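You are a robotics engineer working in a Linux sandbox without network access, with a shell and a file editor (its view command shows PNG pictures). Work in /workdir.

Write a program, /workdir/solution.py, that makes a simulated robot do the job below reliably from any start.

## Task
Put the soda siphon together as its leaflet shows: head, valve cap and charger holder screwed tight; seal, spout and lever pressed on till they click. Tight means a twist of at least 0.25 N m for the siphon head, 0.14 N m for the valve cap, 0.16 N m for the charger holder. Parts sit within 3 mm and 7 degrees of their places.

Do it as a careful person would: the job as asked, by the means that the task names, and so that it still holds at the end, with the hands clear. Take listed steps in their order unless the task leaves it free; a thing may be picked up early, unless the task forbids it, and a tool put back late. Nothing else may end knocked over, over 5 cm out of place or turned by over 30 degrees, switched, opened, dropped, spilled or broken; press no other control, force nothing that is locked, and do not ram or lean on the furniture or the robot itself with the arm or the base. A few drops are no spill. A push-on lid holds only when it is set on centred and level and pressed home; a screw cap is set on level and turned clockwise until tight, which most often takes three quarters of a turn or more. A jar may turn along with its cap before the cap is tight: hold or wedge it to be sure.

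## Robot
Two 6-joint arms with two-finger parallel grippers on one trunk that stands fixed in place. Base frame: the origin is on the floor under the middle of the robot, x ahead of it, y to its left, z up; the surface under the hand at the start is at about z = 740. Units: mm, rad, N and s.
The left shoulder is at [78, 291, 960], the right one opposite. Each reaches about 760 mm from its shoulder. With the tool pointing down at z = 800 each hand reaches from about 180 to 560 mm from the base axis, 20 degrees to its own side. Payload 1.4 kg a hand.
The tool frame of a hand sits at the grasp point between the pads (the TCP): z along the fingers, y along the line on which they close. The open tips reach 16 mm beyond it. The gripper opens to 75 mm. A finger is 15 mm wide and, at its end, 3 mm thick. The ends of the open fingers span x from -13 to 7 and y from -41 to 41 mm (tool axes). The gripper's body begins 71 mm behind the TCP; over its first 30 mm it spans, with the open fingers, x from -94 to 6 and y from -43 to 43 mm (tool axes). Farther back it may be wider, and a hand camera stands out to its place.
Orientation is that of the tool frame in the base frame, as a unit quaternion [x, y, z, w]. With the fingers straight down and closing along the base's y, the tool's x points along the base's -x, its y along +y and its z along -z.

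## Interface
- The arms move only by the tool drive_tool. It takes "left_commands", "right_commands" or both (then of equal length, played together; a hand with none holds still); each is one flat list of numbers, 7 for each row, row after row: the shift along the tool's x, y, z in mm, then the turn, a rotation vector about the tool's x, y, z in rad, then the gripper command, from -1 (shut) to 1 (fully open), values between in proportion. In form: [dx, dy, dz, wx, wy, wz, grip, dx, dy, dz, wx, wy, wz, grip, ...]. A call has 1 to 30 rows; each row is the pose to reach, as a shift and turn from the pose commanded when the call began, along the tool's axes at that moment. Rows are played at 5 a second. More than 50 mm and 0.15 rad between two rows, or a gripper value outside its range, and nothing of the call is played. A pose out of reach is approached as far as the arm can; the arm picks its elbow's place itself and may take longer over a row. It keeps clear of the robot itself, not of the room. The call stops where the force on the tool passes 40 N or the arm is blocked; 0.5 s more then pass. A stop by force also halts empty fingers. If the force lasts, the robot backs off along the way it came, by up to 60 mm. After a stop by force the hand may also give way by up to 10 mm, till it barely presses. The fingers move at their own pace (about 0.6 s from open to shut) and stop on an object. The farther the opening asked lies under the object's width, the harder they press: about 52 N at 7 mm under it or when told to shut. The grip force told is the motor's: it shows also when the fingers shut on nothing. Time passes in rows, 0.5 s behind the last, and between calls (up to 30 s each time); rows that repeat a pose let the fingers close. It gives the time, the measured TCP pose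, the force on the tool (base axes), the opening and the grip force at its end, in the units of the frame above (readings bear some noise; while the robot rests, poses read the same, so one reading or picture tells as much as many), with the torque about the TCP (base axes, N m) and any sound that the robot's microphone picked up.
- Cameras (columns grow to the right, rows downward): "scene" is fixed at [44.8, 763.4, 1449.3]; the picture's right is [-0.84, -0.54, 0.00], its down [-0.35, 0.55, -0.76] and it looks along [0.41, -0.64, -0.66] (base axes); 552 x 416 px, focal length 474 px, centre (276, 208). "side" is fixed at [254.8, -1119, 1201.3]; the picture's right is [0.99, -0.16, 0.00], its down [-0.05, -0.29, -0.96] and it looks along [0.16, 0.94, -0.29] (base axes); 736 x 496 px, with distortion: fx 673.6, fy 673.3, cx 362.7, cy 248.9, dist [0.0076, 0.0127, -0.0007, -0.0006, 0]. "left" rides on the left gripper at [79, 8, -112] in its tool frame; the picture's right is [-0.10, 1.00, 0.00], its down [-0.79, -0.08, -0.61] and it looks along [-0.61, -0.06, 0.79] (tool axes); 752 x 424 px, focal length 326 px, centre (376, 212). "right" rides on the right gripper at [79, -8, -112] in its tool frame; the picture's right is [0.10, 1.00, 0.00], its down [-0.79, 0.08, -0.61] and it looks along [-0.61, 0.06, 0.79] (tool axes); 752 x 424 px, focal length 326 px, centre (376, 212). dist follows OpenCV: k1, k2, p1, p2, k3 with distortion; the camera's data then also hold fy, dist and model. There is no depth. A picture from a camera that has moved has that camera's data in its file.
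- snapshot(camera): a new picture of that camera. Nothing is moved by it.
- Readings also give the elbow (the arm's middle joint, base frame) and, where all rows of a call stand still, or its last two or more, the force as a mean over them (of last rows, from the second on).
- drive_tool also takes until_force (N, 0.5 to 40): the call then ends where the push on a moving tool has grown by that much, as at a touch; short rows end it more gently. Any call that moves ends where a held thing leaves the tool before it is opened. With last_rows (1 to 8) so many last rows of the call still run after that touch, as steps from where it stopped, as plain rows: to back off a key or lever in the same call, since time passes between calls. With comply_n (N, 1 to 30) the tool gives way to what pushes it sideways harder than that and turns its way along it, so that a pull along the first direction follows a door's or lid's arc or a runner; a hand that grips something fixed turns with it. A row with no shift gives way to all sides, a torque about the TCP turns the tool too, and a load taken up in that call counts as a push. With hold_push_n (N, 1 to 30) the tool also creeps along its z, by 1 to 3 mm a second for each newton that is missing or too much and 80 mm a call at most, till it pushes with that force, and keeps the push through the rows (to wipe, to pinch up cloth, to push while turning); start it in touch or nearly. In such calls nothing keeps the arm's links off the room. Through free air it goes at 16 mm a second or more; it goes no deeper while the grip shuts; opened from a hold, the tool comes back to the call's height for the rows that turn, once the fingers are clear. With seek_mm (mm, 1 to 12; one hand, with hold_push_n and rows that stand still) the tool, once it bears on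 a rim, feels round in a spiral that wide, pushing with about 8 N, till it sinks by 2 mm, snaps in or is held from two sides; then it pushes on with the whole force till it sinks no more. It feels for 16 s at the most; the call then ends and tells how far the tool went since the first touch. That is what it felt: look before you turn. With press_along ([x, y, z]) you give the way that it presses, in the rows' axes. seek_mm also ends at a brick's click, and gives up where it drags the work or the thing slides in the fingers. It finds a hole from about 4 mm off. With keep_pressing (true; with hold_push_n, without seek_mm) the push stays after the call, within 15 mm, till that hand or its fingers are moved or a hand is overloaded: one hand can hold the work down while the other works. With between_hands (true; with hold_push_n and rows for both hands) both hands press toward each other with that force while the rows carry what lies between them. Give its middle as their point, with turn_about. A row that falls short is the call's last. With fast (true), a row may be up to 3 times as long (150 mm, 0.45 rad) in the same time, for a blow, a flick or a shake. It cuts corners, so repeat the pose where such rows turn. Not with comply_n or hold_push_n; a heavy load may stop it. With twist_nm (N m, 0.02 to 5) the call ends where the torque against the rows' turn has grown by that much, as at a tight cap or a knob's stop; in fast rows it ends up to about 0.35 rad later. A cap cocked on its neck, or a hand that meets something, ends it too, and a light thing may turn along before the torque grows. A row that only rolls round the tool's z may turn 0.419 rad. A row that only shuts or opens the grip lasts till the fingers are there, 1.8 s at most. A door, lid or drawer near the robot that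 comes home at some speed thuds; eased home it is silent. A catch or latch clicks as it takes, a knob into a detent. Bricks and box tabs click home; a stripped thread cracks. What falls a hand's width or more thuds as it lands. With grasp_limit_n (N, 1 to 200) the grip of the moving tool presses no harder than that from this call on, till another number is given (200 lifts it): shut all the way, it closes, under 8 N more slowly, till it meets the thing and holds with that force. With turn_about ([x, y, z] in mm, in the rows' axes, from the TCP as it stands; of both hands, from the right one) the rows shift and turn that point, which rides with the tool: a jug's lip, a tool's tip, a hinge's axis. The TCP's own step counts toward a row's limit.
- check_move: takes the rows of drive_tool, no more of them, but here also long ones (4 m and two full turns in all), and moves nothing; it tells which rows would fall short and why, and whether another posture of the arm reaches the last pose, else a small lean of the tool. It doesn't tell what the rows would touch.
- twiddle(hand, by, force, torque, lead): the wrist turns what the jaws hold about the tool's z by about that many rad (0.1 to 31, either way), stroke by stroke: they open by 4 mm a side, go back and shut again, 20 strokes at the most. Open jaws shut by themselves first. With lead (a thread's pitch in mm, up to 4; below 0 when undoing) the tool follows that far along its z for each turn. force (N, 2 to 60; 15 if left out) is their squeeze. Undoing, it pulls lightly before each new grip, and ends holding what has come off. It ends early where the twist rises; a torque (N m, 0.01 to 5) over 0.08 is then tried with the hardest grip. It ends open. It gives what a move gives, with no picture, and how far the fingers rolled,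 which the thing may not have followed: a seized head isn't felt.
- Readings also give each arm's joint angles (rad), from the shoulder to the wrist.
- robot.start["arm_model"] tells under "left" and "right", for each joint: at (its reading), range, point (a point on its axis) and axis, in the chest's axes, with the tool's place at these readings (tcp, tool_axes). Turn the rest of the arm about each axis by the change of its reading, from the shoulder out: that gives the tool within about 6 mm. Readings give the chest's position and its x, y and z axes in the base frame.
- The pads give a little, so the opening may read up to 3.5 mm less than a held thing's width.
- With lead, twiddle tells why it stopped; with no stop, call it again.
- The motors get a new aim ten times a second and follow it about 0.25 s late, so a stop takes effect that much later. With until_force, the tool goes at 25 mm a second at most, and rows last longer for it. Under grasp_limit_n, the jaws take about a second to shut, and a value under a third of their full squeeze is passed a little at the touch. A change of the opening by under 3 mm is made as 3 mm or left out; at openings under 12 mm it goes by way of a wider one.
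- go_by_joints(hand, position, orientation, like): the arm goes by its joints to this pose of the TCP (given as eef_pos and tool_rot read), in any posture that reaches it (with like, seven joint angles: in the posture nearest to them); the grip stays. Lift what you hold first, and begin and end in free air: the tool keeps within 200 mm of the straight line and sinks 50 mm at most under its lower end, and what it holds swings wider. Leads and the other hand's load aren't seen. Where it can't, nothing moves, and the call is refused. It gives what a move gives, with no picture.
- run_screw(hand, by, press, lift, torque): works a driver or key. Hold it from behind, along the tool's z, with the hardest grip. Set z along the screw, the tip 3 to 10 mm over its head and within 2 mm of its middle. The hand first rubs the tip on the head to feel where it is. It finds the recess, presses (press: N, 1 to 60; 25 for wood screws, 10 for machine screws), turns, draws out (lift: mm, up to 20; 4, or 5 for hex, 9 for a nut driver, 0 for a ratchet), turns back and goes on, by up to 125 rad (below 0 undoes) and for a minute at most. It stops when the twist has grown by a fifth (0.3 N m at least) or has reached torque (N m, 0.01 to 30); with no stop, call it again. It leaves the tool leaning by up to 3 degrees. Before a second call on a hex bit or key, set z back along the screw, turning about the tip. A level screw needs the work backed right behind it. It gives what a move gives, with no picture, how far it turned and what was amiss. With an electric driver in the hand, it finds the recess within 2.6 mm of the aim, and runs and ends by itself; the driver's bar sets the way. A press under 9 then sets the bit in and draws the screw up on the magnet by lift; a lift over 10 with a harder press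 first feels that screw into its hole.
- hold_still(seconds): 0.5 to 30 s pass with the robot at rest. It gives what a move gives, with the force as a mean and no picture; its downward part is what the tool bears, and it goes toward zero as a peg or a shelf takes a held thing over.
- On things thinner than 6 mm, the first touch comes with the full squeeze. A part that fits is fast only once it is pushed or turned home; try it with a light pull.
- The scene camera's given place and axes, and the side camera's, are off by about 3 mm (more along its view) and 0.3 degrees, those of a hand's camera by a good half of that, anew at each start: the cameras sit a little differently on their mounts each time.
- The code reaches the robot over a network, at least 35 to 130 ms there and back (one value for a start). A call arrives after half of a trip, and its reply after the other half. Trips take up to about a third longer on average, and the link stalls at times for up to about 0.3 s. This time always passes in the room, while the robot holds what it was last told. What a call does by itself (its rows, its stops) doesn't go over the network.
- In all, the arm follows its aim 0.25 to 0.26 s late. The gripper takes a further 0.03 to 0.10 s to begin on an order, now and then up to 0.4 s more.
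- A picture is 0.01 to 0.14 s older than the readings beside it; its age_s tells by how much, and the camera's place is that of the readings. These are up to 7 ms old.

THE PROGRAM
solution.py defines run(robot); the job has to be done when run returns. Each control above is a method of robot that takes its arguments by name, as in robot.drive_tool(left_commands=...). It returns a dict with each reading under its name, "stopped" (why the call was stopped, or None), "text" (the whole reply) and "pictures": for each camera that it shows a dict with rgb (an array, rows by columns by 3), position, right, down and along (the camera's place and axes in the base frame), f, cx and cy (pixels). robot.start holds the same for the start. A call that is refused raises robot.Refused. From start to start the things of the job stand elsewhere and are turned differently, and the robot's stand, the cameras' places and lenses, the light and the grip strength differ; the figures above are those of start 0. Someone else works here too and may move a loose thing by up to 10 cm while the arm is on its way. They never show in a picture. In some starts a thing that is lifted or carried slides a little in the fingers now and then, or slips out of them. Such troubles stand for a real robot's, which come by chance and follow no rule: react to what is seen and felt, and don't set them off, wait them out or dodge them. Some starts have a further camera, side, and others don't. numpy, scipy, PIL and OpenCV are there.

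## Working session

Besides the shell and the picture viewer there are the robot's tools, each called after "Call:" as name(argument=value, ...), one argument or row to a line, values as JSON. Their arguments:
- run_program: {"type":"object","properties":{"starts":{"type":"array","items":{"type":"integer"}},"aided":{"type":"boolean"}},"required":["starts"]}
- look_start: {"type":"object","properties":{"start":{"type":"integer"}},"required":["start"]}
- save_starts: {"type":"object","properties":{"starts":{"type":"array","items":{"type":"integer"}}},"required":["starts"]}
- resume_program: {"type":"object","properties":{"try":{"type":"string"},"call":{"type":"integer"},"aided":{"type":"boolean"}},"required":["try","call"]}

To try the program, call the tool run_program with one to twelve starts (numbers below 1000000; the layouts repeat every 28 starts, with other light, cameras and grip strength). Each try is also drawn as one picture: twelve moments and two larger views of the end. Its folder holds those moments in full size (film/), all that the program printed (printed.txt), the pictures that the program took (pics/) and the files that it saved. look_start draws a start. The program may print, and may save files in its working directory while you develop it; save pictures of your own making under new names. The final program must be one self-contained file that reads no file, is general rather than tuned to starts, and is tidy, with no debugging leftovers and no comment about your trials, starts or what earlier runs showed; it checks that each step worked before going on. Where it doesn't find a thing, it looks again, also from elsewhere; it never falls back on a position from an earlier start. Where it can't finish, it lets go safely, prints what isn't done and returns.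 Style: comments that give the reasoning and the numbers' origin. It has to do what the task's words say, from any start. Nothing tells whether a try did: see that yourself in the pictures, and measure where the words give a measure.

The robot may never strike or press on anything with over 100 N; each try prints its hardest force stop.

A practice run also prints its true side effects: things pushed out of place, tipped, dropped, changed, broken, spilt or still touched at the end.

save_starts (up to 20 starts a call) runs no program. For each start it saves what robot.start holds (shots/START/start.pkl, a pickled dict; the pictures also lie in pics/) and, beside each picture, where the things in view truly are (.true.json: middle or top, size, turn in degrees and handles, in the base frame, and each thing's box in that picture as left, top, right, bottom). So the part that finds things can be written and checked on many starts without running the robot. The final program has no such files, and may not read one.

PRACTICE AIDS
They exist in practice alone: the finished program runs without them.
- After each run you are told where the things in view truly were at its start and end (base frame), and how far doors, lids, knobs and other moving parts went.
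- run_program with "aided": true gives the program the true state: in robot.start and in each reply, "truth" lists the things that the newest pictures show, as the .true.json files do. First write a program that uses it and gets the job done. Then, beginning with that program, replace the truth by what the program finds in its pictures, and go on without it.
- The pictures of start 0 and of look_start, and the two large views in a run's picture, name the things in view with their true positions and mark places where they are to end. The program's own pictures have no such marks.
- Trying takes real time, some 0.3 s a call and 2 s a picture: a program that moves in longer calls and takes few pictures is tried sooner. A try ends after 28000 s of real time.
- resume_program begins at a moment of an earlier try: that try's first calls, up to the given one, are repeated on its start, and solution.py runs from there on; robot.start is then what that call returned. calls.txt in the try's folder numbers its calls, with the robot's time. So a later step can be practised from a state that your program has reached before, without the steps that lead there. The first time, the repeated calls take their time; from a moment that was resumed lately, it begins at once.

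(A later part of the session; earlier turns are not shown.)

```bash
cd /workdir && cat src/a_geometry.py src/b_parts.py
```

```text
import functools
import itertools
import math
from dataclasses import dataclass

import cv2
import numpy as np
from scipy.sparse.csgraph import dijkstra
from scipy.spatial import ConvexHull, cKDTree
from scipy.spatial.transform import Rotation


# ---------------------------------------------------------------------------
# Poses: 4 x 4 matrices, in mm
# ---------------------------------------------------------------------------

UP = np.array([0.0, 0.0, 1.0])
TABLE = 740.0  # height of the table, from the task


def unit(v):
    return v / np.linalg.norm(v, axis=-1, keepdims=True)


def rot(vector):
    """Rotation matrix of a rotation vector."""
    return cv2.Rodrigues(np.asarray(vector, float))[0]


def rotvec(R):
    return cv2.Rodrigues(np.ascontiguousarray(R[:3, :3]))[0].ravel()


def pose(p=(0, 0, 0), R=None):
    T = np.eye(4)
    T[:3, 3] = p
    if R is not None:
        T[:3, :3] = R[:3, :3]
    return T


def turn(axis, degrees):
    """A turn about the x, y or z axis, as a pose."""
    c, s = math.cos(math.radians(degrees)), math.sin(math.radians(degrees))
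    i, j = {"x": (1, 2), "y": (2, 0), "z": (0, 1)}[axis]
    T = np.eye(4)
    T[i, i], T[i, j], T[j, i], T[j, j] = c, -s, s, c
    return T


def shift(x=0.0, y=0.0, z=0.0):
    return pose((x, y, z))


def inv(T):
    return pose(-T[:3, :3].T @ T[:3, 3], T[:3, :3].T)


def apply(T, points):
    return np.asarray(points, float) @ T[:3, :3].T + T[:3, 3]


def nudge(T, d):
    """T shifted by d[:3] and turned about its own origin by d[3:], in the outer axes."""
    return pose(T[:3, 3] + d[:3], rot(d[3:]) @ T[:3, :3])


def gap(A, B):
    """The six numbers d for which nudge(A, d) is B."""
    return np.r_[B[:3, 3] - A[:3, 3], rotvec(B[:3, :3] @ A[:3, :3].T)]


def adjoint(T):
    """Carries a twist (shift, turn) given in the frame T to one about the outer origin."""
    (x, y, z), R = T[:3, 3], T[:3, :3]
    A = np.zeros((6, 6))
    A[:3, :3] = A[3:, 3:] = R
    A[:3, 3:] = np.array([[0, -z, y], [z, 0, -x], [-y, x, 0]]) @ R
    return A


def moved(T, twist):
    """T moved by a twist given in its own frame."""
    return T @ pose(twist[:3], rot(twist[3:]))


def blend(A, B, share):
    return nudge(A, gap(A, B) * share)


def angle(u, v):
    """Degrees between two directions."""
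    return math.degrees(math.atan2(np.linalg.norm(np.cross(u, v)), np.dot(u, v)))


def swing(u, v):
    """The least rotation that takes direction u to direction v."""
    axis = np.cross(u, v)
    if np.linalg.norm(axis) < 1e-9:
        axis = np.cross(u, (0.6, 0.8, 0.0) if abs(u[2]) > 0.5 else UP)
    return rot(unit(axis) * math.radians(angle(u, v)))


def heading(v):
    return math.degrees(math.atan2(v[1], v[0]))


def wrap(degrees):
    return (degrees + 180) % 360 - 180


# ---------------------------------------------------------------------------
# Shapes: unions of turned profiles and convex blocks
# ---------------------------------------------------------------------------

class Lathe:
    """A profile of (radius, height) corners turned about an axis; it runs from below, outward, up."""

    def __init__(self, colour, profile, at=(0, 0, 0), axis=UP, creases=True):
        self.colour, self.profile = colour, np.array(profile, float)
        self.frame = pose(at, swing(UP, unit(np.array(axis, float))))
        step = np.diff(self.profile, axis=0)
        slope = np.arctan2(step[:, 1], step[:, 0])
        bend = np.abs(wrap(np.degrees(slope - np.roll(slope, 1))))
        # Corners that bend by under 50 degrees are shaded smoothly and show only in the outline.
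        self.rings = [(*c, step[i - 1], step[i], creases and bend[i] > 50)
                      for i, c in enumerate(self.profile[:-1]) if c[0] > 0]

    def cast(self, eye, rays):
        """Distance along each ray to the first of the cone faces."""
        eye = (eye - self.frame[:3, 3]) @ self.frame[:3, :3]
        rays = rays @ self.frame[:3, :3]
        (r0, z0), (dr, dz) = self.profile[:-1].T, np.diff(self.profile, axis=0).T
        oo, od, rise = eye[:2] @ eye[:2], (rays[:, :2] @ eye[:2])[:, None], rays[:, 2:]
        dd = 1 - rise ** 2
        a, b = dz * r0 + dr * (eye[2] - z0), dr * rise
        best = np.full(len(rays), np.inf)
        with np.errstate(invalid="ignore", divide="ignore"):
            root = np.abs(dz) * np.sqrt(dz ** 2 * (od ** 2 - dd * oo) + dd * a * a - 2 * a * b * od + b * b * oo)
            for sign in (-1, 1):
                t = (a * b - dz ** 2 * od + sign * root) / (dz ** 2 * dd - b * b)
                r, z = np.sqrt(oo + t * (2 * od + t * dd)) - r0, eye[2] + t * rise - z0
                along = (r * dr + z * dz) / (dr ** 2 + dz ** 2)
                hit = (t > 0) & (along >= 0) & (along <= 1) & (np.abs(r * dz - z * dr) < 0.01)
                best = np.minimum(best, np.where(hit, t, np.inf).min(axis=1))
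        return best

    def edges(self, eye, step):
        """Points and tangents of the rings and of the outline as seen from the eye."""
        eye = (eye - self.frame[:3, 3]) @ self.frame[:3, :3]
        found = [np.zeros((6, 0))]
        for r, z, before, after, crease in self.rings:
            count = min(max(int(2 * np.pi * r / step), 8), 72)
            a = np.arange(count) * (2 * np.pi / count)
            c, s = np.cos(a), np.sin(a)
            out, up = eye[0] * c + eye[1] * s - r, eye[2] - z
            outline = (before[1] * out - before[0] * up) * (after[1] * out - after[0] * up) < 0
            found.append(np.array([r * c, r * s, 0 * a + z, -s, c, 0 * a])[:, outline | crease])
        for (r0, z0), (dr, dz) in zip(self.profile, np.diff(self.profile, axis=0)):
            reach, a, length = dz * math.hypot(eye[0], eye[1]), dz * r0 + dr * (eye[2] - z0), math.hypot(dr, dz)
            if reach > abs(a):
                count = min(max(int(length / step), 1), 40)
                share = (np.arange(count) + 0.5) / count
                for sign in (-1, 1):
                    at = math.atan2(eye[1], eye[0]) + sign * math.acos(a / reach)
                    c, s, r, one = math.cos(at), math.sin(at), r0 + share * dr, np.full(count, 1 / length)
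                    found.append(np.array([r * c, r * s, z0 + share * dz, dr * c * one, dr * s * one, dz * one]))
        found = np.hstack(found).T
        return apply(self.frame, found[:, :3]), found[:, 3:] @ self.frame[:3, :3].T

    def skin(self, step):
        """Points all over the surface, at most a step apart."""
        points = []
        for a, b in zip(self.profile, self.profile[1:]):
            for r, z in np.linspace(a, b, int(np.linalg.norm(b - a) / step) + 1, endpoint=False):
                at = np.linspace(0, 2 * np.pi, int(2 * np.pi * r / step) + 3, endpoint=False)
                points.append(np.c_[r * np.cos(at), r * np.sin(at), 0 * at + z])
        return apply(self.frame, np.vstack(points))


class Block:
    """The convex hull of some corners."""

    def __init__(self, colour, corners):
        hull = ConvexHull(np.array(corners, float))
        self.colour, self.corners, self.facets = colour, hull.points, hull.simplices
        self.planes = np.unique(hull.equations.round(5), axis=0)
        sides = [(hull.points[np.delete(facet, k)], hull.equations[[i, j]])
                 for i, facet in enumerate(hull.simplices) for k, j in enumerate(hull.neighbors[i])
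                 if i < j and hull.equations[i, :3] @ hull.equations[j, :3] < 0.9999]
        self.ends, self.faces = (np.array(column) for column in zip(*sides))

    def cast(self, eye, rays):
        facing = rays @ self.planes[:, :3].T
        with np.errstate(invalid="ignore", divide="ignore"):
            t = -(self.planes @ np.r_[eye, 1]) / facing
        enter, leave = np.where(facing < 0, t, 0).max(axis=1), np.where(facing >= 0, t, np.inf).min(axis=1)
        return np.where((enter > 0) & (enter <= leave), enter, np.inf)

    def edges(self, eye, step):
        outline = (self.faces[..., :3] @ eye + self.faces[..., 3]).prod(axis=1) < 0
        sharp = self.faces[..., :3].prod(axis=1).sum(axis=1) < 0.6
        starts, ways = self.ends[:, 0], self.ends[:, 1] - self.ends[:, 0]
        counts = np.minimum(np.linalg.norm(ways, axis=1) / step, 40).astype(int) * (outline | sharp)
        side = np.repeat(np.arange(len(counts)), counts)
        share = (np.arange(len(side)) - (np.cumsum(counts) - counts)[side] + 0.5) / counts[side]
        return starts[side] + share[:, None] * ways[side], unit(ways[side])

    def skin(self, step):
        points = []
        for a, b, c in self.corners[self.facets]:
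            n = int(max(np.linalg.norm(b - a), np.linalg.norm(c - a), np.linalg.norm(c - b)) / step) + 1
            i, j = np.triu_indices(n + 1)
            points.append(a + i[:, None] / n * (b - a) + (n - j)[:, None] / n * (c - a))
        return np.vstack(points)


def box(colour, x, y, z):
    return Block(colour, [(a, b, c) for a in x for b in y for c in z])


def ring(colour, inner, outer, low, high, at=(0, 0, 0)):
    return Lathe(colour, [(inner, low), (outer, low), (outer, high), (inner, high)] + [(inner, low)] * int(inner > 0), at)


def thinned(points, step):
    """One point of each cell of a grid."""
    return points[np.unique(np.floor(points / step), axis=0, return_index=True)[1]]


class Shape:
    def __init__(self, *solids, step=5.0):
        self.solids = solids
        points = np.vstack([s.skin(step) for s in solids])
        self.skin = np.vstack([thinned(points, step * 0.7), thinned(points[ConvexHull(points).vertices], step * 0.4)])
        self.middle = (points.min(axis=0) + points.max(axis=0)) / 2
        self.radius = np.linalg.norm(self.skin - self.middle, axis=1).max() + 1

    def cast(self, T, eye, rays):
        """For rays from the eye to this shape at pose T: the distance to it, and its colour there."""
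        eye, rays = (eye - T[:3, 3]) @ T[:3, :3], rays @ T[:3, :3]
        depth, colour = np.full(len(rays), np.inf), np.zeros(len(rays), int)
        to = self.middle - eye
        near = np.flatnonzero(to @ to - np.maximum(rays @ to, 0) ** 2 < self.radius ** 2)
        if len(near):
            t = np.array([s.cast(eye, rays[near]) for s in self.solids])
            depth[near] = t.min(axis=0)
            colour[near] = np.array([s.colour for s in self.solids])[t.argmin(axis=0)] * np.isfinite(depth[near])
        return depth, colour

    def edges(self, T, eye, step):
        """Edge points and tangents in the shape's own frame, hidden ones included."""
        found = [s.edges((eye - T[:3, 3]) @ T[:3, :3], step) for s in self.solids]
        return np.vstack([p for p, _ in found]), np.vstack([t for _, t in found])


def cast(bodies, eye, rays):
    """Distance and colour of the nearest of some (shape, pose) bodies along each ray."""
    depth, colour = np.full(len(rays), np.inf), np.zeros(len(rays), int)
    for shape, T in bodies:
        d, c = shape.cast(T, eye, rays)
        colour = np.where(d < depth, c, colour)
        depth = np.minimum(d, depth)
    return depth, colour


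# ---------------------------------------------------------------------------
# The parts. Each is drawn upright as it is fitted, its origin at the middle of its lower end.
# Sizes (mm) were measured by fitting these outlines to close pictures from several sides.
# ---------------------------------------------------------------------------

NOTHING, BLUE, RED, ORANGE, YELLOW, BRASS, GREEN, BLACK, WHITE, SLATE, METAL, WOOD, PAPER, ROBOT = range(14)


def tube(colour, radius, a, b):
    """A round rod from a to b."""
    length = math.dist(a, b)
    return Lathe(colour, [(0, 0), (radius, 0), (radius, length), (0, length)], a, np.subtract(b, a), creases=False)


def head_arm(degrees, length, half_width, rounding):
    """One of the three flat arms of the head, with rounded corners at its end."""
    plan = [(10, half_width)] + [(length - rounding * (1 - math.cos(a)), half_width - rounding * (1 - math.sin(a)))
                                 for a in np.radians([0, 30, 60, 90])]
    corners = [(x, side * y, z) for x, y in plan for side in (-1, 1) for z in (27.2, 37.95)]
    return Block(GREEN, apply(turn("z", degrees), corners))


def head_pin(at):
    return Lathe(BRASS, [(0, 38), (3.8, 38), (3.8, 47.5), (2.8, 50), (0, 50)], at)


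INLET, SPOUT_PIN, LEVER_PIN = (51.2, 0, 0), (-37.9, 0, 0), (0, 32.5, 0)
SPOUT_PATH = [(0, 0, 20), (0, 0, 26.2), (4.9, 0, 31.8), (29, 0, 32.6), (47, 0, 7.9)]

SHAPES = {
    "bottle": Shape(ring(BLACK, 0, 44.5, 0, 12),
                    Lathe(METAL, [(0, 1), (43.3, 1), (43.3, 129.6), (38.5, 142.8), (29, 153), (16.9, 158),
                                  (16.9, 185), (12.6, 185), (12.6, 140), (0, 140)]), step=8),
    "collar": Shape(ring(BLUE, 18.6, 28, 0, 9)),
    "sleeve": Shape(Lathe(WHITE, [(8.8, 0), (12.3, 0), (12.3, 55.9), (17.4, 55.9), (17.4, 59), (8.8, 59), (8.8, 0)])),
    "riser": Shape(Lathe(YELLOW, [(0, 0), (3.9, 0), (3.9, 158), (8.2, 169.7), (15.8, 169.7), (15.8, 172.9),
                                  (4, 172.9), (4, 180), (0, 180)])),
    "gasket": Shape(ring(RED, 5.8, 17, 0, 6)),
    "head": Shape(Lathe(GREEN, [(0, 26), (18, 26), (18, 0), (23.2, 0), (23.2, 38), (0, 38)]),
                  ring(BRASS, 6.7, 11.2, 38, 62), ring(BRASS, 9.9, 13.4, 38, 47.2, INLET),
                  head_pin(SPOUT_PIN), head_pin(LEVER_PIN),
                  head_arm(0, 64.3, 13.9, 7), head_arm(180, 48.6, 11.3, 5), head_arm(90, 40.7, 8.6, 6), step=4),
    "piston": Shape(Lathe(BRASS, [(0, 0), (6.3, 0), (6.3, 6.7), (2.4, 6.7), (2.4, 33), (1.8, 36), (0, 36)]), step=3),
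    "spring": Shape(ring(METAL, 4.5, 5.8, 0, 13), step=3),
    "cap": Shape(Lathe(BLACK, [(12, 0), (16, 0), (16, 15), (3.3, 15), (3.3, 12.5), (12, 12.5), (12, 0)]), step=4),
    "spout": Shape(Lathe(METAL, [(0, 14), (4, 14), (4, 0), (7.7, 0), (7.7, 20), (0, 20)]),
                   *[tube(METAL, 4.2, a, b) for a, b in zip(SPOUT_PATH, SPOUT_PATH[1:])], step=4),
    "seal": Shape(ring(ORANGE, 4.3, 9.5, 0, 9.7), step=3),
    "charger": Shape(Lathe(SLATE, [(0, 0), (4.3, 0), (4.3, 9.6), (8.8, 17.5), (8.8, 55.6), (7.1, 61.2), (4, 64),
                                   (0, 64)]), step=4),
    "holder": Shape(Lathe(GREEN, [(0, 69), (11.2, 68.9), (11.2, 12), (14.2, 11.9), (14.2, 0), (17.3, 0), (17.3, 12.3),
                                  (14.8, 12.4), (14.8, 68), (10, 73), (0, 73)])),
    "lever": Shape(Lathe(BLACK, [(0, 14), (4, 14), (4, 0), (7.9, 0), (7.9, 44), (0, 44)]),
                   Block(BLACK, [(x, side * w, z + rise) for x, w, rise in ((0, 6.8, 0), (73, 10.1, 1.6), (77, 6.1, 1.6))
                                 for side in (-1, 1) for z in (37.5, 43.7)]), step=4),
    # Not parts, but in the way: the draining block, and the A3 leaflet that leans back by 27 degrees.
    "block": Shape(box(WOOD, (-90, 90), (-28, 28), (0, 38)), step=8),
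    "leaflet": Shape(Block(PAPER, [(x + d, y, z) for x, z in ((0, 0), (134, 265)) for d in (0, 2) for y in (-210, 210)]),
                     step=14),
}

ROUND = set(SHAPES) - {"head", "spout", "lever", "block", "leaflet"}

# How each may rest on the table, as its turn about its x axis; the usual way first. The odd angles
# are those of a part lying on its wide end and its narrow one.
RESTS = {
    "bottle": [0], "collar": [0], "sleeve": [0, 84.8, 180], "riser": [86], "gasket": [0], "head": [0],
    "piston": [0, 98.4], "spring": [0, 90], "cap": [0, 180, 90], "spout": [92, -92], "seal": [0, 90],
    "charger": [0, 90], "holder": [92.6, 0], "lever": [90, -90], "block": [0], "leaflet": [0],
}


def resting(name, tilt, x, y, degrees):
    """The pose of a thing on the table with its middle over (x, y)."""
    T = turn("z", degrees) @ turn("x", tilt)
    middle = apply(T, SHAPES[name].middle)
    return shift(x - middle[0], y - middle[1], TABLE - apply(T, SHAPES[name].skin)[:, 2].min()) @ T
```

```bash
cd /workdir && cat src/c_arm.py src/d_belief.py
```

```text
# ---------------------------------------------------------------------------
# The arms. Link lengths and joint ranges are those of robot.start["arm_model"].
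# ---------------------------------------------------------------------------

SIDE = {"left": 1, "right": -1}
OTHER = {"left": "right", "right": "left"}
UPPER_ARM, FOREARM, FOREARM_BEND, WRIST = 264.0, math.hypot(245, 60), math.atan2(60, 245), 74.0
WRIST_TO_TCP = np.array([44.0, 0.0, 166.3])
JOINT_LOW = np.array([-2.583, -1.536, 0.035, -1.536, 0.035, -2.059])
JOINT_HIGH = np.array([3.019, 2.059, 3.054, 1.536, 3.107, 2.059])
DOWN = np.diag([-1.0, 1.0, -1.0, 1.0])  # fingers straight down, camera on the robot's side
OPEN = 75.0


def shoulder(hand):
    return np.array([60.0, 300.0 * SIDE[hand], 960.0])


def chain(hand, q):
    """The tool's pose, and a point and the axis of each joint."""
    side = SIDE[hand]
    q1, q2, q3, q4, q5, q6 = np.degrees(q)
    one = pose(shoulder(hand)) @ turn("z", -side * q1)
    two = one @ shift(x=20) @ turn("y", q2)
    three = two @ shift(z=UPPER_ARM) @ turn("y", q3 - 90)
    four = three @ shift(245, 0, 60) @ turn("y", q4 - 90)
    five = four @ shift(z=-WRIST) @ turn("x", side * (q5 - 90))
    points = np.array([T[:3, 3] for T in (one, two, three, four, five, five)])
    axes = np.array([-side * UP, one[:3, 1], one[:3, 1], one[:3, 1], side * four[:3, 0], side * five[:3, 2]])
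    return five @ turn("z", side * q6) @ DOWN @ pose(WRIST_TO_TCP), points, axes


def joints(hand, T):
    """The joint angles for a tool pose, and how far (rad) they are from a limit; below zero out of reach."""
    side = SIDE[hand]
    x, y, z = T[:3, 3] - T[:3, :3] @ WRIST_TO_TCP - shoulder(hand)
    bearing = math.atan2(y, x)
    M = turn("z", -math.degrees(bearing)) @ T @ DOWN
    pitch, lean = math.atan2(M[0, 2], M[2, 2]), math.asin(min(max(-M[1, 2], -1), 1))
    out, up = math.hypot(x, y) - 20 + WRIST * math.sin(pitch), z + WRIST * math.cos(pitch)
    cosine = (out ** 2 + up ** 2 - UPPER_ARM ** 2 - FOREARM ** 2) / (2 * UPPER_ARM * FOREARM)
    elbow = math.acos(min(max(cosine, -1), 1))
    q2 = math.atan2(out, up) - math.atan2(FOREARM * math.sin(elbow), UPPER_ARM + FOREARM * math.cos(elbow))
    q3 = elbow + FOREARM_BEND
    q = np.array([-side * bearing, q2, q3, pitch - q2 - q3 + math.pi, math.pi / 2 + side * lean,
                  side * math.atan2(M[1, 0], M[1, 1])])
    return q, min((q - JOINT_LOW).min(), (JOINT_HIGH - q).min(), elbow / 2 if cosine < 1 else 1 - cosine)


def error_terms(hand, q):
    """The ways in which the tool may truly lie off its reading: twists about the base origin, one sigma each.

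    The sizes come from comparing pictures with readings in many postures: every joint has an offset
    of 1 to 2 degrees and a smaller share that grows with its angle, the wrist sags under the
    gripper, and the shoulder may sit up to a centimetre off.
    """
    T, points, axes = chain(hand, q)
    spins = np.c_[np.cross(points, axes), axes]
    swung = q - (0, 0.5, 1.5, 0.8, 1.57, 0)
    weight = np.cross(apply(T, (-30, 0, -100)) - points, -UP) / 100
    sag = (weight * axes).sum(axis=1)
    factors = [np.array([0.01, 0.012, 0.02, 0.03, 0.03, 0.03]), 0.008 * np.sin(swung), 0.008 * (1 - np.cos(swung)),
               0.002 * np.sin(2 * swung), sag * (0, 0.001, 0.003, 0.008, 0.015, 0.015)]
    terms = [spins * f[:, None] for f in factors]
    terms.append(adjoint(pose(shoulder(hand))).T * np.array([7, 2, 2, 0.003, 0.01, 0.003])[:, None])
    terms.append(adjoint(T).T * np.array([1, 1, 1, 0.002, 0.002, 0.002])[:, None])
    return np.vstack(terms).T


def camera_mount(hand):
    """Where the hand's camera sits in the tool frame, from the task."""
    s = SIDE[hand]
    right, along = unit(np.array([-0.0965 * s, 0.9953, 0.0008 * s])), unit(np.array([-0.6096, -0.0598 * s, 0.7905]))
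    down = unit(np.cross(along, right))
    return pose((79.3, 8 * s, -112.2), np.c_[np.cross(down, along), down, along])


# A finger's sections as (z, x of its back, thickness), measured in pictures; its front lies at x = 6.
FINGER_SECTIONS = [(16, -3.4, 1.9), (8.8, -11.7, 3.8), (-12.3, -26.6, 7.5), (-38, -43.9, 18.3), (-54, -64, 25),
                   (-71, -94, 25)]


def finger_blocks(side):
    def section(z, back, thick):
        return [(6, 0, z), (6, side * thick, z), (back, 0, z), (back, side * min(thick, 3), z)]
    return [Block(ROBOT, section(*a) + section(*b)) for a, b in zip(FINGER_SECTIONS, FINGER_SECTIONS[1:])]


def palm_solids(hand):
    """The gripper's body, its motors, and the camera on its stalk, as the other hand's camera shows them."""
    return [box(ROBOT, (-100, 8), (-48, 48), (-92, -68)), ring(ROBOT, 0, 31, -200, -92, (-44, 0, 0)),
            box(ROBOT, (-14, 75), (-12, 12), (-130, -120)),
            Block(ROBOT, apply(camera_mount(hand), box(ROBOT, (-15, 15), (-15, 15), (-28, -1)).corners))]


FINGERS = {side: Shape(*finger_blocks(side), step=3) for side in (-1, 1)}
FINGERTIPS = {side: Shape(*finger_blocks(side)[:3]) for side in (-1, 1)}
PALMS = {hand: Shape(*palm_solids(hand), step=10) for hand in SIDE}

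# The plate that carries the arms, the mast and the shoulders, as check_move feels them.
TRUNK = Shape(box(ROBOT, (-20, 150), (-460, 460), (780, 848)), box(ROBOT, (-20, 45), (-70, 70), (848, 1400)),
              *[ring(ROBOT, 0, 50, 848, 1000, shoulder(hand) * (1, 1, 0)) for hand in SIDE], step=14)


def gripper(hand, T, opening):
    """The (shape, pose) bodies of a hand."""
    return [(FINGERS[side], T @ shift(y=side * opening / 2)) for side in (-1, 1)] + [(PALMS[hand], T)]


def limbs(hand, q):
    """Middles and radii of balls that cover the forearm, the wrist and the motor that stands out from it."""
    _, points, axes = chain(hand, q)
    return (np.vstack([np.linspace(points[2], points[3], 7), points[4] + np.outer((0, 40, 75), SIDE[hand] * axes[4])]),
            np.r_[np.linspace(75, 42, 7), 40, 42, 44])


# ---------------------------------------------------------------------------
# What is known: one Kalman filter over the errors of both arms and the poses of all things
# ---------------------------------------------------------------------------

def sigmas(mm, degrees):
    """Six standard deviations of a twist, from one or three each for shift and turn."""
    return np.r_[np.broadcast_to(mm, 3), np.radians(np.broadcast_to(degrees, 3))]


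# What error_terms leaves unexplained: about half a millimetre, alike in postures within half a radian.
DRIFT, DRIFT_SPAN = sigmas(0.5, 0.12), 0.6


class Belief:
    """A tree of frames. Each hangs on a parent (None is the table) and has six error states, a twist in itself.

    Every picture ties a camera to the things it shows, so the arms' errors are learnt as the job goes
    on, and the pose of a held part against its seat ends up far better known than either alone.
    """

    def __init__(self):
        self.parent, self.local, self.index = {}, {}, {}
        self.read, self.q, self.terms, self.errors = {}, {}, {}, {}
        self.P = np.zeros((0, 0))
        for hand in SIDE:
            count = error_terms(hand, JOINT_LOW).shape[1]
            self.errors[hand] = np.zeros(count)
            self.reserve(hand + " arm", np.eye(count))
            self.add(hand, hand + " arm", pose(), np.diag(DRIFT ** 2))
            self.add(hand + " eye", hand, camera_mount(hand), np.diag(sigmas(1.7, 0.2) ** 2))

    def reserve(self, name, spread):
        if name not in self.index:
            self.index[name] = slice(len(self.P), len(self.P) + len(spread))
            self.P = np.pad(self.P, (0, len(spread)))
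        own = self.index[name]
        self.P[own, :] = self.P[:, own] = 0
        self.P[own, own] = spread

    def add(self, name, parent, local, spread):
        self.parent[name], self.local[name] = parent, local
        self.reserve(name, spread)

    def forget(self, name):
        self.parent.pop(name, None)

    def things(self):
        return [name for name in self.parent if name in SHAPES]

    def root(self, name):
        """The hand that carries a thing, or the lowest thing of its stack."""
        while name not in SIDE and self.parent[name]:
            name = self.parent[name]
        return name

    def note(self, hand, T, q):
        """Takes in a reading of an arm."""
        if hand in self.q:
            keep, own = math.exp(-np.linalg.norm(q - self.q[hand]) / DRIFT_SPAN), self.index[hand]
            self.local[hand] = blend(pose(), self.local[hand], keep)
            self.P[own, :] *= keep
            self.P[:, own] *= keep
            self.P[own, own] += np.diag(DRIFT ** 2) * (1 - keep ** 2)
        self.read[hand], self.q[hand], self.terms[hand] = T, q, error_terms(hand, q)

    def corrected(self, hand, T, terms):
        shift_, turn_ = np.split(terms @ self.errors[hand], 2)
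        return nudge(T, np.r_[shift_ + np.cross(turn_, T[:3, 3]), turn_])

    def reading_for(self, hand, goal):
        """What the arm will read when its tool truly is at the goal."""
        T = goal
        for _ in range(3):
            true = self.corrected(hand, T, error_terms(hand, joints(hand, T)[0])) @ self.local[hand]
            T = nudge(T, gap(true, goal))
        return T

    def pose(self, name):
        if name is None:
            return pose()
        if name.endswith(" arm"):
            hand = name.split()[0]
            return self.corrected(hand, self.read[hand], self.terms[hand])
        return self.pose(self.parent[name]) @ self.local[name]

    def jacobian(self, name):
        """From the error states to the frame's twist about the base origin."""
        J = np.zeros((6, len(self.P)))
        while name and not name.endswith(" arm"):
            J[:, self.index[name]] = adjoint(self.pose(name))
            name = self.parent[name]
        if name:
            J[:, self.index[name]] = self.terms[name.split()[0]]
        return J

    def relative(self, name, other, frame=None):
        """From the error states to a frame's twist against another, told in the given frame or its own."""
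        return adjoint(inv(self.pose(name) if frame is None else frame)) @ (self.jacobian(name) - self.jacobian(other))

    def spread(self, name, other, frame=None):
        H = self.relative(name, other, frame)
        return H @ self.P @ H.T

    def learn(self, H, information, pull):
        """Takes in a measurement of H times the errors, given as its information matrix and vector."""
        PH = self.P @ H.T
        gain = PH @ np.linalg.inv(np.eye(len(H)) + information @ H @ PH)
        self.P -= gain @ information @ PH.T
        self.P = (self.P + self.P.T) / 2
        change = gain @ pull
        for name in self.parent:
            self.local[name] = moved(self.local[name], change[self.index[name]])
        for hand in SIDE:
            self.errors[hand] += change[self.index[hand + " arm"]]

    def loosen(self, name, noise, frame=None):
        """Admits that a frame may have moved, by six sigmas told in the given frame or its own."""
        A = np.eye(6) if frame is None else adjoint(inv(self.pose(name)) @ frame)
        self.P[self.index[name], self.index[name]] += A @ np.diag(noise ** 2) @ A.T

    def hang(self, name, parent, T, frame, kept, noise):
        """Hangs a thing on a new parent at pose T. Its errors along the kept axes of a frame stay, the others end."""
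        rows = adjoint(inv(T) @ frame) @ np.diag(kept) @ self.relative(name, parent, frame)
        own, across = self.index[name], rows @ self.P
        itself = across @ rows.T
        self.P[own, :], self.P[:, own] = across, across.T
        self.P[own, own] = itself
        self.parent[name], self.local[name] = parent, inv(self.pose(parent)) @ T
        self.loosen(name, noise, frame)
```

```bash
cd /workdir && cat src/e_pictures.py src/f_sight.py
```

```text
# ---------------------------------------------------------------------------
# Pictures: colours, and fitting a shape's edges to them
# ---------------------------------------------------------------------------

# Ranges of hue (degrees), saturation and brightness, with the table taken as white of brightness 1.
# They hold some 90 % of each colour's pixels in ten lightings. Metal and white have no colour to go by.
COLOURS = {
    BLUE: ((208, 232), (0.38, 1), (0.2, 9)), RED: ((-10, 12), (0.45, 1), (0.35, 9)),
    ORANGE: ((14, 34), (0.48, 1), (0.38, 9)), BRASS: ((30, 70), (0.35, 1), (0.15, 1.25)),
    YELLOW: ((38, 62), (0.38, 1), (0.45, 9)), WOOD: ((26, 46), (0.28, 0.7), (0.4, 9)),
    GREEN: ((120, 178), (0.22, 1), (0.12, 9)), BLACK: ((-60, 300), (0, 0.35), (0, 0.58)),
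    SLATE: ((180, 240), (0.07, 0.4), (0.3, 1.15)),
}


def sample(image, uv):
    uv = uv.astype(np.float32)
    return cv2.remap(image, uv[..., 0], uv[..., 1], cv2.INTER_LINEAR, borderMode=cv2.BORDER_REPLICATE)


class Picture:
    def __init__(self, data, T):
        self.rgb, self.T = data["rgb"], T
        self.focus, self.centre = data["f"], np.array([data["cx"], data["cy"]]) - 0.5
        self.size = np.array(self.rgb.shape[1::-1])
        self.smooth = cv2.GaussianBlur(self.rgb.astype(np.float32), (0, 0), 0.6)
        # Edge strength (saturating) times the cosine and sine of twice the edge's direction: summed along
        # an outline it is high for the right edges and averages out in clutter. Hue counts more than brightness.
        grey = self.smooth.mean(axis=2, keepdims=True)
        mixed = grey + 2 * (self.smooth - grey)
        du, dv = cv2.Sobel(mixed, cv2.CV_32F, 1, 0) / 8, cv2.Sobel(mixed, cv2.CV_32F, 0, 1) / 8
        uu, vv, uv = (du * du).mean(axis=2), (dv * dv).mean(axis=2), (du * dv).mean(axis=2)
        weak = (0.025 * (cv2.blur(grey, (7, 7)) + 30)) ** 2
        self.directions = cv2.GaussianBlur(np.dstack([uu - vv, 2 * uv]) / (uu + vv + weak)[..., None], (0, 0), 0.8)
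        self.steep = uu + vv > weak
        self.colours, self.lit, self.pale, self.bare = {}, None, None, None

    def balance(self, white):
        """Sorts the pixels by colour, given that of the table."""
        hsv = cv2.cvtColor(self.smooth / np.float32(white), cv2.COLOR_RGB2HSV)
        hsv[..., 0] = (hsv[..., 0] + 60) % 360 - 60
        self.lit = hsv[..., 2] > 0.55
        # In a shadow wider than any part, brightness counts against that of the shaded table.
        hsv[..., 2] /= np.clip(cv2.morphologyEx(hsv[..., 2], cv2.MORPH_CLOSE, np.ones((91, 91))), 0.15, 1)
        for colour, ranges in COLOURS.items():
            self.colours[colour] = cv2.inRange(hsv, *np.array(ranges, float).T.copy()).astype(np.float32) / 255
        self.pale = (hsv[..., 1] < 0.22) & (hsv[..., 2] > 0.4)
        self.bare = self.pale & ~self.steep

    @property
    def eye(self):
        return self.T[:3, 3]

    def project(self, points):
        seen = (points - self.eye) @ self.T[:3, :3]
        return self.centre + self.focus * seen[..., :2] / np.maximum(seen[..., 2:], 1)

    def rays(self, uv):
        return unit(np.c_[(uv - self.centre) / self.focus, np.ones(len(uv))]) @ self.T[:3, :3].T

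    def inside(self, uv, margin=3):
        return ((uv > margin) & (uv < self.size - 1 - margin)).all(axis=-1)

    def on_plane(self, uv, height):
        """Where pixels meet a level plane; far away if they look above it."""
        rays = self.rays(uv)
        return self.eye + rays * (height - self.eye[2]) / np.minimum(rays[:, 2:], -1e-3)

    def motion(self, T, points):
        """How the pixels of a body's points move with a twist in its frame: points x 2 x 6."""
        to_eye = inv(self.T) @ T
        seen = apply(to_eye, points)
        along = (np.eye(3)[:2] - (seen[:, :2] / seen[:, 2:])[..., None] * UP) @ to_eye[:3, :3]
        along *= self.focus / seen[:, 2:, None]
        return np.concatenate([along, np.cross(points[:, None], along)], axis=2)

    def find_edges(self, uv, normals, reach):
        """For each point the way along its normal to the likeliest edge within reach, and a weight."""
        steps = np.arange(-reach - 1, reach + 1.01, 0.5)
        line = uv[:, None] + steps[:, None] * normals[:, None]
        profile = sum(sample(self.smooth, line + k * normals[:, None, ::-1] * (-1, 1)) for k in (-1, 0, 1)) / 3
        change = profile[:, 2:] - profile[:, :-2]
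        strength = np.sqrt(change.mean(axis=2) ** 2 + 4 * change.var(axis=2)) / (profile.mean(axis=(1, 2))[:, None] + 30)
        before, at, after, steps = strength[:, :-2], strength[:, 1:-1], strength[:, 2:], steps[2:-2]
        score = np.sqrt(at) * np.exp(-(steps / reach) ** 2) * ((at > before) & (at >= after))
        best = np.arange(len(uv)), score.argmax(axis=1)
        way = steps[best[1]] + 0.25 * (before - after)[best] / np.minimum((before - 2 * at + after)[best], -1e-6)
        weight = np.clip((at[best] - 0.012) / 0.04, 0, 1) * (score[best] > 0)
        return np.where(weight > 0, way, 0), weight


class Outline:
    """The edges of a body that a picture should show, with the body's colour to either side of each."""

    def __init__(self, picture, shape, T, others):
        pixel = max(np.linalg.norm(apply(T, shape.middle) - picture.eye), 60) / picture.focus
        points, tangents = shape.edges(T, picture.eye, max(2.5 * pixel, shape.radius / 25))
        world = apply(T, points)
        uv = picture.project(world)
        ahead = picture.project(world + 0.1 * tangents @ T[:3, :3].T) - uv
        normals = unit(ahead[:, ::-1] * (-1, 1) + 1e-12)
        keep = picture.inside(uv) & (np.linalg.norm(ahead, axis=1) > 0.02 / pixel)
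        points, uv, normals, far = points[keep], uv[keep], normals[keep], np.linalg.norm(world[keep] - picture.eye, axis=1)
        rays = picture.rays(np.vstack([uv, uv - 1.5 * normals, uv + 1.5 * normals, uv - 4 * normals, uv + 4 * normals]))
        depth, colour = (a.reshape(3, -1) for a in shape.cast(T, picture.eye, rays[:3 * len(uv)]))
        behind, _ = cast(others, picture.eye, rays)
        behind = behind.reshape(5, -1)
        own = depth[0] > far - 0.3
        # Where two solids meet flush there is no edge, and the gripper's creases aren't modelled.
        with np.errstate(invalid="ignore"):
            flush = (colour[1] == colour[2]) & ((np.abs(depth[1] + depth[2] - 2 * far) < 0.4 * pixel) | (colour[1] == ROBOT))
        own &= ~flush & (colour[1:].max(axis=0) > 0)
        keep = own & (behind.min(axis=0) > far - 1.5)
        self.shown = keep.sum() / max(own.sum(), 1) * len(uv) / max(len(world), 1)
        self.points, self.uv, self.normals = points[keep], uv[keep], normals[keep]
        self.sides = (colour[1:] * (depth[1:] < behind[1:3])).T[keep]
        self.outward = (self.sides[:, 0] > 0) * 1.0 - (self.sides[:, 1] > 0)
        self.weight = np.where(self.sides[:, 0] == self.sides[:, 1], 0.5, 1.0)

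    def __len__(self):
        return len(self.points)


def agreement(picture, outline, uv, reach):
    """Edge and colour agreement (each up to 1) of an outline at these pixels, for all shifts within reach."""
    def summed(image, at, weights):
        at = np.round(at).astype(int)
        low, span = at.min(axis=0), 2 * reach + 1
        patch = cv2.warpAffine(image, np.c_[np.eye(2), reach - low], tuple((np.ptp(at, axis=0) + span).tolist()),
                               flags=cv2.INTER_NEAREST)
        u, v = (at - low).T
        windows = np.lib.stride_tricks.sliding_window_view(patch, (span, span), axis=(0, 1))[v, u]
        return np.tensordot(weights.astype(np.float32), windows, weights.ndim)

    (nu, nv), share = outline.normals.T, outline.weight / outline.weight.sum()
    edges = summed(picture.directions, uv, np.c_[nu * nu - nv * nv, 2 * nu * nv] * share[:, None])
    colours = np.zeros_like(edges)
    beside = uv[:, None] + outline.normals[:, None] * np.array([-1.5, 1.5])[:, None]
    for colour in set(outline.sides.ravel()) & set(picture.colours):
        within = outline.sides == colour
        without = ~within & within[:, ::-1]
        weights = (within - without * within.sum() / max(without.sum(), 1)) / np.count_nonzero(outline.sides)
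        colours += summed(picture.colours[colour], (beside + without[..., None] * (beside - uv[:, None]))[within | without],
                          weights[within | without])
    return edges, colours


class Fit:
    """The pose near T at which a shape best matches a picture, given the spread of its twist against the camera."""

    def __init__(self, picture, shape, T, spread, others):
        self.picture, self.shape, self.start, self.others = picture, shape, T, others
        values, vectors = np.linalg.eigh(spread)
        self.root = vectors * np.sqrt(np.maximum(values, 1e-12))
        self.T, self.off, self.edges, self.colour = T, np.zeros(6), 0.0, 0.0
        self.tinted = all(solid.colour in COLOURS for solid in shape.solids)
        self.outline = Outline(picture, shape, T, others)
        if len(self.outline) >= 8:
            self.search()
            self.refine()

    def at(self, off):
        """The pose for an offset told in sigmas."""
        return moved(self.start, self.root @ off)

    def search(self):
        """Tries all likely shifts in the picture, for a few of the likely turns and sizes."""
        motion = self.picture.motion(self.start, self.outline.points) @ self.root
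        slide = motion.mean(axis=0)
        _, sizes, ways = np.linalg.svd(slide)
        reach = int(min(3 * sizes[0] + 1, 70))
        _, bends, modes = np.linalg.svd((motion @ ways[2:].T).reshape(-1, 4) / math.sqrt(len(motion)), full_matrices=False)
        counts = np.minimum((bends[:2] * 1.2).astype(int), (6, 2))
        to_off = slide.T @ np.linalg.inv(slide @ slide.T + 0.1 * np.eye(2))
        offs = np.dstack(np.mgrid[-reach:reach + 1, -reach:reach + 1][::-1]) @ to_off.T
        best = -np.inf
        for steps in np.ndindex(*(2 * counts + 1)):
            bend = (steps - counts) / (counts + 0.5) * 2.7 @ modes[:2] @ ways[2:]
            uv = self.picture.project(apply(self.at(bend), self.outline.points))
            score = sum(agreement(self.picture, self.outline, uv, reach)) - 0.012 * ((offs + bend) ** 2).sum(axis=2)
            if score.max() > best:
                best, self.off = score.max(), bend + offs[np.unravel_index(score.argmax(), score.shape)]

    def refine(self):
        """Robust least squares on the edges nearby. Leaves the measurement as information and pull."""
        picture, nuisance = self.picture, np.zeros(3)
        for step, reach in enumerate((3.5, 3, 2.5, 2, 1.5, 1.5)):
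            self.T = self.at(self.off)
            if step in (0, 3):
                self.outline = outline = Outline(picture, self.shape, self.T, self.others)
                if len(outline) < 8:
                    return
            # Blur and light widen an outline by some 0.25 px and shift it by some 0.1 px, all its points alike.
            extra = np.c_[0.25 * outline.outward, 0.1 * outline.normals]
            uv = picture.project(apply(self.T, outline.points)) + outline.normals * (extra @ nuisance)[:, None]
            way, found = picture.find_edges(uv, outline.normals, reach)
            # Neighbouring points err alike, so an outline counts as 40 points of 0.3 px at the most.
            weight = outline.weight * found / (1 + (2.5 * way / reach) ** 2) ** 2 * min(1, 40 / len(uv)) / 0.3 ** 2
            J = np.c_[(picture.motion(self.T, outline.points) * outline.normals[..., None]).sum(axis=1), extra]
            A = J.T @ (J * weight[:, None])
            b = J.T @ (weight * way) + A @ np.r_[self.root @ self.off, nuisance]
            out = A[:6, 6:] @ np.linalg.inv(A[6:, 6:] + np.eye(3))
            self.information, self.pull = A[:6, :6] - out @ A[6:, :6], b[:6] - out @ b[6:]
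            self.off = np.linalg.solve(self.root.T @ self.information @ self.root + np.eye(6), self.root.T @ self.pull)
            nuisance = np.linalg.solve(A[6:, 6:] + np.eye(3), b[6:] - A[6:, :6] @ self.root @ self.off)
        self.T = self.at(self.off)
        self.edges = np.average(found * (np.abs(way) < 0.9), weights=outline.weight)
        self.colour = float(agreement(picture, outline, uv, 0)[1][0, 0])

    def apart(self):
        """The share of bare table just outside the outline."""
        outline = self.outline
        around = (outline.uv + 4 * outline.normals * outline.outward[:, None])[outline.outward != 0]
        around = around[np.isinf(self.shape.cast(self.T, self.picture.eye, self.picture.rays(around))[0])]
        u, v = np.clip(around, 0, self.picture.size - 1).astype(int).T
        return self.picture.bare[v, u].sum() / max(len(u), 1)


# ---------------------------------------------------------------------------
# Finding things on the table and following them
# ---------------------------------------------------------------------------

# The colour that leads to each thing (None: any small patch of edges). Things are sought in this order,
# the unmistakable ones first, so that they are accounted for when the plain ones are sought.
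CUES = {"head": GREEN, "collar": BLUE, "gasket": RED, "block": WOOD, "riser": YELLOW, "holder": GREEN,
        "bottle": BLACK, "seal": ORANGE, "cap": BLACK, "lever": BLACK, "piston": BRASS, "sleeve": None,
        "charger": SLATE, "spout": None, "spring": None}


def level_frame(name, T):
    """The base's axes at a thing's middle."""
    return pose(apply(T, SHAPES[name].middle))


def resting_spread(name, T, mm, degrees):
    """The spread of a thing that may have slid and turned on the table."""
    flat = abs(T[2, 2]) > 0.99
    A = adjoint(inv(T) @ level_frame(name, T))
    return A @ np.diag(sigmas((mm, mm, 0.05 if flat else 0.25), (*[0.05 if flat else 0.5] * 2, degrees)) ** 2) @ A.T


class Sight(Belief):
    def __init__(self):
        super().__init__()
        self.opening = dict.fromkeys(SIDE, OPEN)
        self.whites = {hand: [] for hand in SIDE}

    def bodies(self, *but):
        return ([(SHAPES[name], self.pose(name)) for name in self.things() if name not in but]
                + [body for hand in SIDE for body in gripper(hand, self.pose(hand), self.opening[hand])])

    def state(self):
        return {hand: (self.read[hand], self.q[hand], self.opening[hand]) for hand in SIDE}

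    def restore(self, state):
        for hand, (T, q, self.opening[hand]) in state.items():
            self.note(hand, T, q)

    def develop(self, hand, data):
        """A picture with the state of the arms it was taken in."""
        picture = Picture(data, self.pose(hand + " eye"))
        picture.hand, picture.state = hand, self.state()
        uv = np.mgrid[4:picture.size[0]:12, 4:picture.size[1]:12].reshape(2, -1).T
        # The table is the bright, nearly grey surface within reach.
        rgb, far = picture.smooth[uv[:, 1], uv[:, 0]], np.linalg.norm(picture.on_plane(uv, TABLE)[:, :2], axis=1)
        grey = rgb[(far < 720) & (rgb.min(axis=1) > 0.7 * rgb.max(axis=1)) & (rgb.max(axis=1) > 100)]
        if len(grey) > 150 or not self.whites[hand]:
            self.whites[hand].append(np.median(grey if len(grey) else rgb, axis=0))
        picture.balance(np.median(self.whites[hand], axis=0))
        return picture

    def recall(self, picture):
        """Goes back to the moment of a picture; gives the name of its camera."""
        self.restore(picture.state)
        picture.T = self.pose(picture.hand + " eye")
        return picture.hand + " eye"

    def see_fingers(self, picture):
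        """Learns how the camera sits on its hand."""
        for side in (-1, 1):
            eye, hand = self.recall(picture), picture.hand
            T = self.pose(hand) @ shift(y=side * self.opening[hand] / 2)
            H = self.relative(hand, eye, T)
            fit = Fit(picture, FINGERTIPS[side], T, H @ self.P @ H.T, [])
            if fit.edges > 0.6:
                self.learn(H, fit.information / 4, fit.pull / 4)

    def see(self, picture, names):
        """Learns from the named things in a picture. Tells of each in view whether it was where it should be."""
        seen = {}
        for name in [name for name in CUES if name in names and name in self.parent]:
            H = self.relative(name, self.recall(picture))
            fit = Fit(picture, SHAPES[name], self.pose(name), H @ self.P @ H.T, self.bodies(name))
            if fit.edges > 0.5 and fit.outline.shown > 0.2 and fit.off @ fit.off < 30 and (fit.colour > 0.2 or not fit.tinted):
                self.learn(H, fit.information, fit.pull)
                seen[name] = True
            elif fit.outline.shown > 0.6 and len(fit.outline) >= 16:
                seen[name] = False
        return seen

    def leads(self, picture, name):
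        """Places on the table that are worth a try for a thing, each with how far off it may be."""
        shape, cue = SHAPES[name], CUES[name]
        mask = picture.colours[cue] > 0 if cue else picture.steep
        v, u = np.nonzero(mask[::2, ::2])
        x, y, _ = picture.on_plane(2 * np.c_[u, v], TABLE + 10).T
        u, v = (a[(x > 130) & (x < 900) & (np.abs(y) < 720)] for a in (u, v))
        free = np.isinf(cast(self.bodies(name), picture.eye, picture.rays(2 * np.c_[u, v]))[0])
        mask = np.zeros(mask[::2, ::2].shape, np.uint8)
        mask[v[free], u[free]] = 1
        _, _, boxes, middles = cv2.connectedComponentsWithStats(cv2.dilate(mask, np.ones((2, 2), np.uint8)))
        leads = []
        for (left, top, width, height, area), uv in zip(boxes[1:], 2 * middles[1:] - 1):
            around = picture.bare[max(2 * top - 8, 0):2 * (top + height) + 6, max(2 * left - 8, 0):2 * (left + width) + 6]
            rim = np.r_[around[0], around[-1], around[:, 0], around[:, -1]].mean()
            size = 44 if name == "bottle" else shape.radius
            at = picture.on_plane(uv[None], TABLE + (6 if name == "bottle" else min(shape.middle[2], 15)))[0]
            across = 2 * math.hypot(width, height) * np.linalg.norm(at - picture.eye) / picture.focus
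            if area >= 7 and rim > 0.3 and 0.6 * size < across < 4.5 * size + 10:
                leads.append((at[:2], 0.35 * size + 2))
        return leads

    def guesses(self, picture, name):
        """The poses of a thing that one picture suggests."""
        self.recall(picture)
        shape, others, fits = SHAPES[name], self.bodies(name), []
        for at, doubt in self.leads(picture, name):
            tried = []
            for tilt in RESTS[name]:
                fixed = name in ROUND and tilt % 180 == 0
                for degrees in [0] if fixed else range(0, 360, 10 if shape.radius > 60 else 20):
                    T = resting(name, tilt, *at, degrees)
                    outline = Outline(picture, shape, T, others if shape.radius > 90 else [])
                    if len(outline) >= 8 and outline.shown > 0.4:
                        reach = int(2 * doubt * picture.focus / np.linalg.norm(T[:3, 3] - picture.eye))
                        tried.append((sum(agreement(picture, outline, outline.uv, min(reach, 70))).max(), T))
            for score, T in sorted(tried, key=lambda entry: -entry[0])[:2]:
                if score > 0.25:
                    fits.append(Fit(picture, shape, T, resting_spread(name, T, doubt, 7), others))
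        fits = [fit for fit in fits if fit.edges > 0.5 and fit.outline.shown > 0.4]
        return [fit.T for fit in sorted(fits, key=lambda fit: -self.evidence(name, fit))[:2] if self.evidence(name, fit) > 0]

    def evidence(self, name, fit):
        """How much a fit speaks for (above zero) or against a thing being there."""
        if len(fit.outline) < 8:
            return 0.0
        apart = 1 if name == "bottle" else min(fit.apart() / 0.6, 1)
        colour = min(fit.colour / 0.4, 1) if fit.tinted else 1
        return (fit.edges * apart * max(colour, 0) - 0.45) * fit.outline.shown

    def find(self, names, pictures):
        """Seeks things in some pictures, and keeps for each the guess that all of them support best."""
        now = self.state()
        for name in [name for name in CUES if name in names]:
            self.forget(name)
            best, found = 0.15, None
            for source in pictures:
                for T in self.guesses(source, name):
                    if found is not None and np.abs(gap(T, found) / sigmas(3, 5)).max() < 1:
                        continue
                    spread, total = resting_spread(name, T, 3, 3) + self.spread(self.recall(source), None, T), 0
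                    for picture in pictures:
                        doubt = spread + self.spread(self.recall(picture), None, T)
                        total += self.evidence(name, Fit(picture, SHAPES[name], T, doubt, self.bodies()))
                    if total > best:
                        best, found, first = total, T, source
                if best > 1:
                    break
            if found is not None:
                self.add(name, None, found, resting_spread(name, found, 12, 4))
                for picture in sorted(pictures, key=lambda picture: picture is not first):
                    self.see(picture, [name])
        self.restore(now)

    def find_leaflet(self, pictures):
        """Places the leaflet where all pictures show a sheet full of print with a plain margin round it."""
        now, printed = self.state(), []
        for picture in pictures:
            self.recall(picture)
            uv = np.mgrid[0:picture.size[1]:4, 0:picture.size[0]:4][::-1]
            depth, _ = cast(self.bodies("leaflet"), picture.eye, picture.rays(uv.reshape(2, -1).T))
            hidden = cv2.dilate(np.isfinite(depth).reshape(uv.shape[1:]).astype(np.uint8), np.ones((5, 5)))
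            busy = cv2.blur(picture.steep.astype(np.float32), (15, 15))[::4, ::4]
            printed.append((np.minimum(busy / 0.4, 1) - 0.5) * (hidden == 0))
        up, across = np.mgrid[-0.15:1.16:0.1, -255:256:30].reshape(2, -1)
        sheet, sign = np.c_[134 * up, across, 265 * up], np.where((np.abs(across) < 210) & (up > 0) & (up < 1), 1, -1)
        best = 0
        for steps in (np.mgrid[450:876:25, -500:501:40, -60:61:10], np.mgrid[-24:25:6, -40:41:8, -8:9:2]):
            places = best + steps.reshape(3, -1).T
            points = np.array([apply(shift(x, y, TABLE) @ turn("z", a), sheet) for x, y, a in places])
            votes = sum(sample(image, picture.project(points) / 4) for picture, image in zip(pictures, printed)) @ sign
            best = places[votes.argmax()]
        # The blur makes the sheet look larger, and so some 15 mm nearer, than it is.
        self.add("leaflet", None, shift(*best[:2], TABLE) @ turn("z", best[2]) @ shift(x=15), np.zeros((6, 6)))
        self.restore(now)
```

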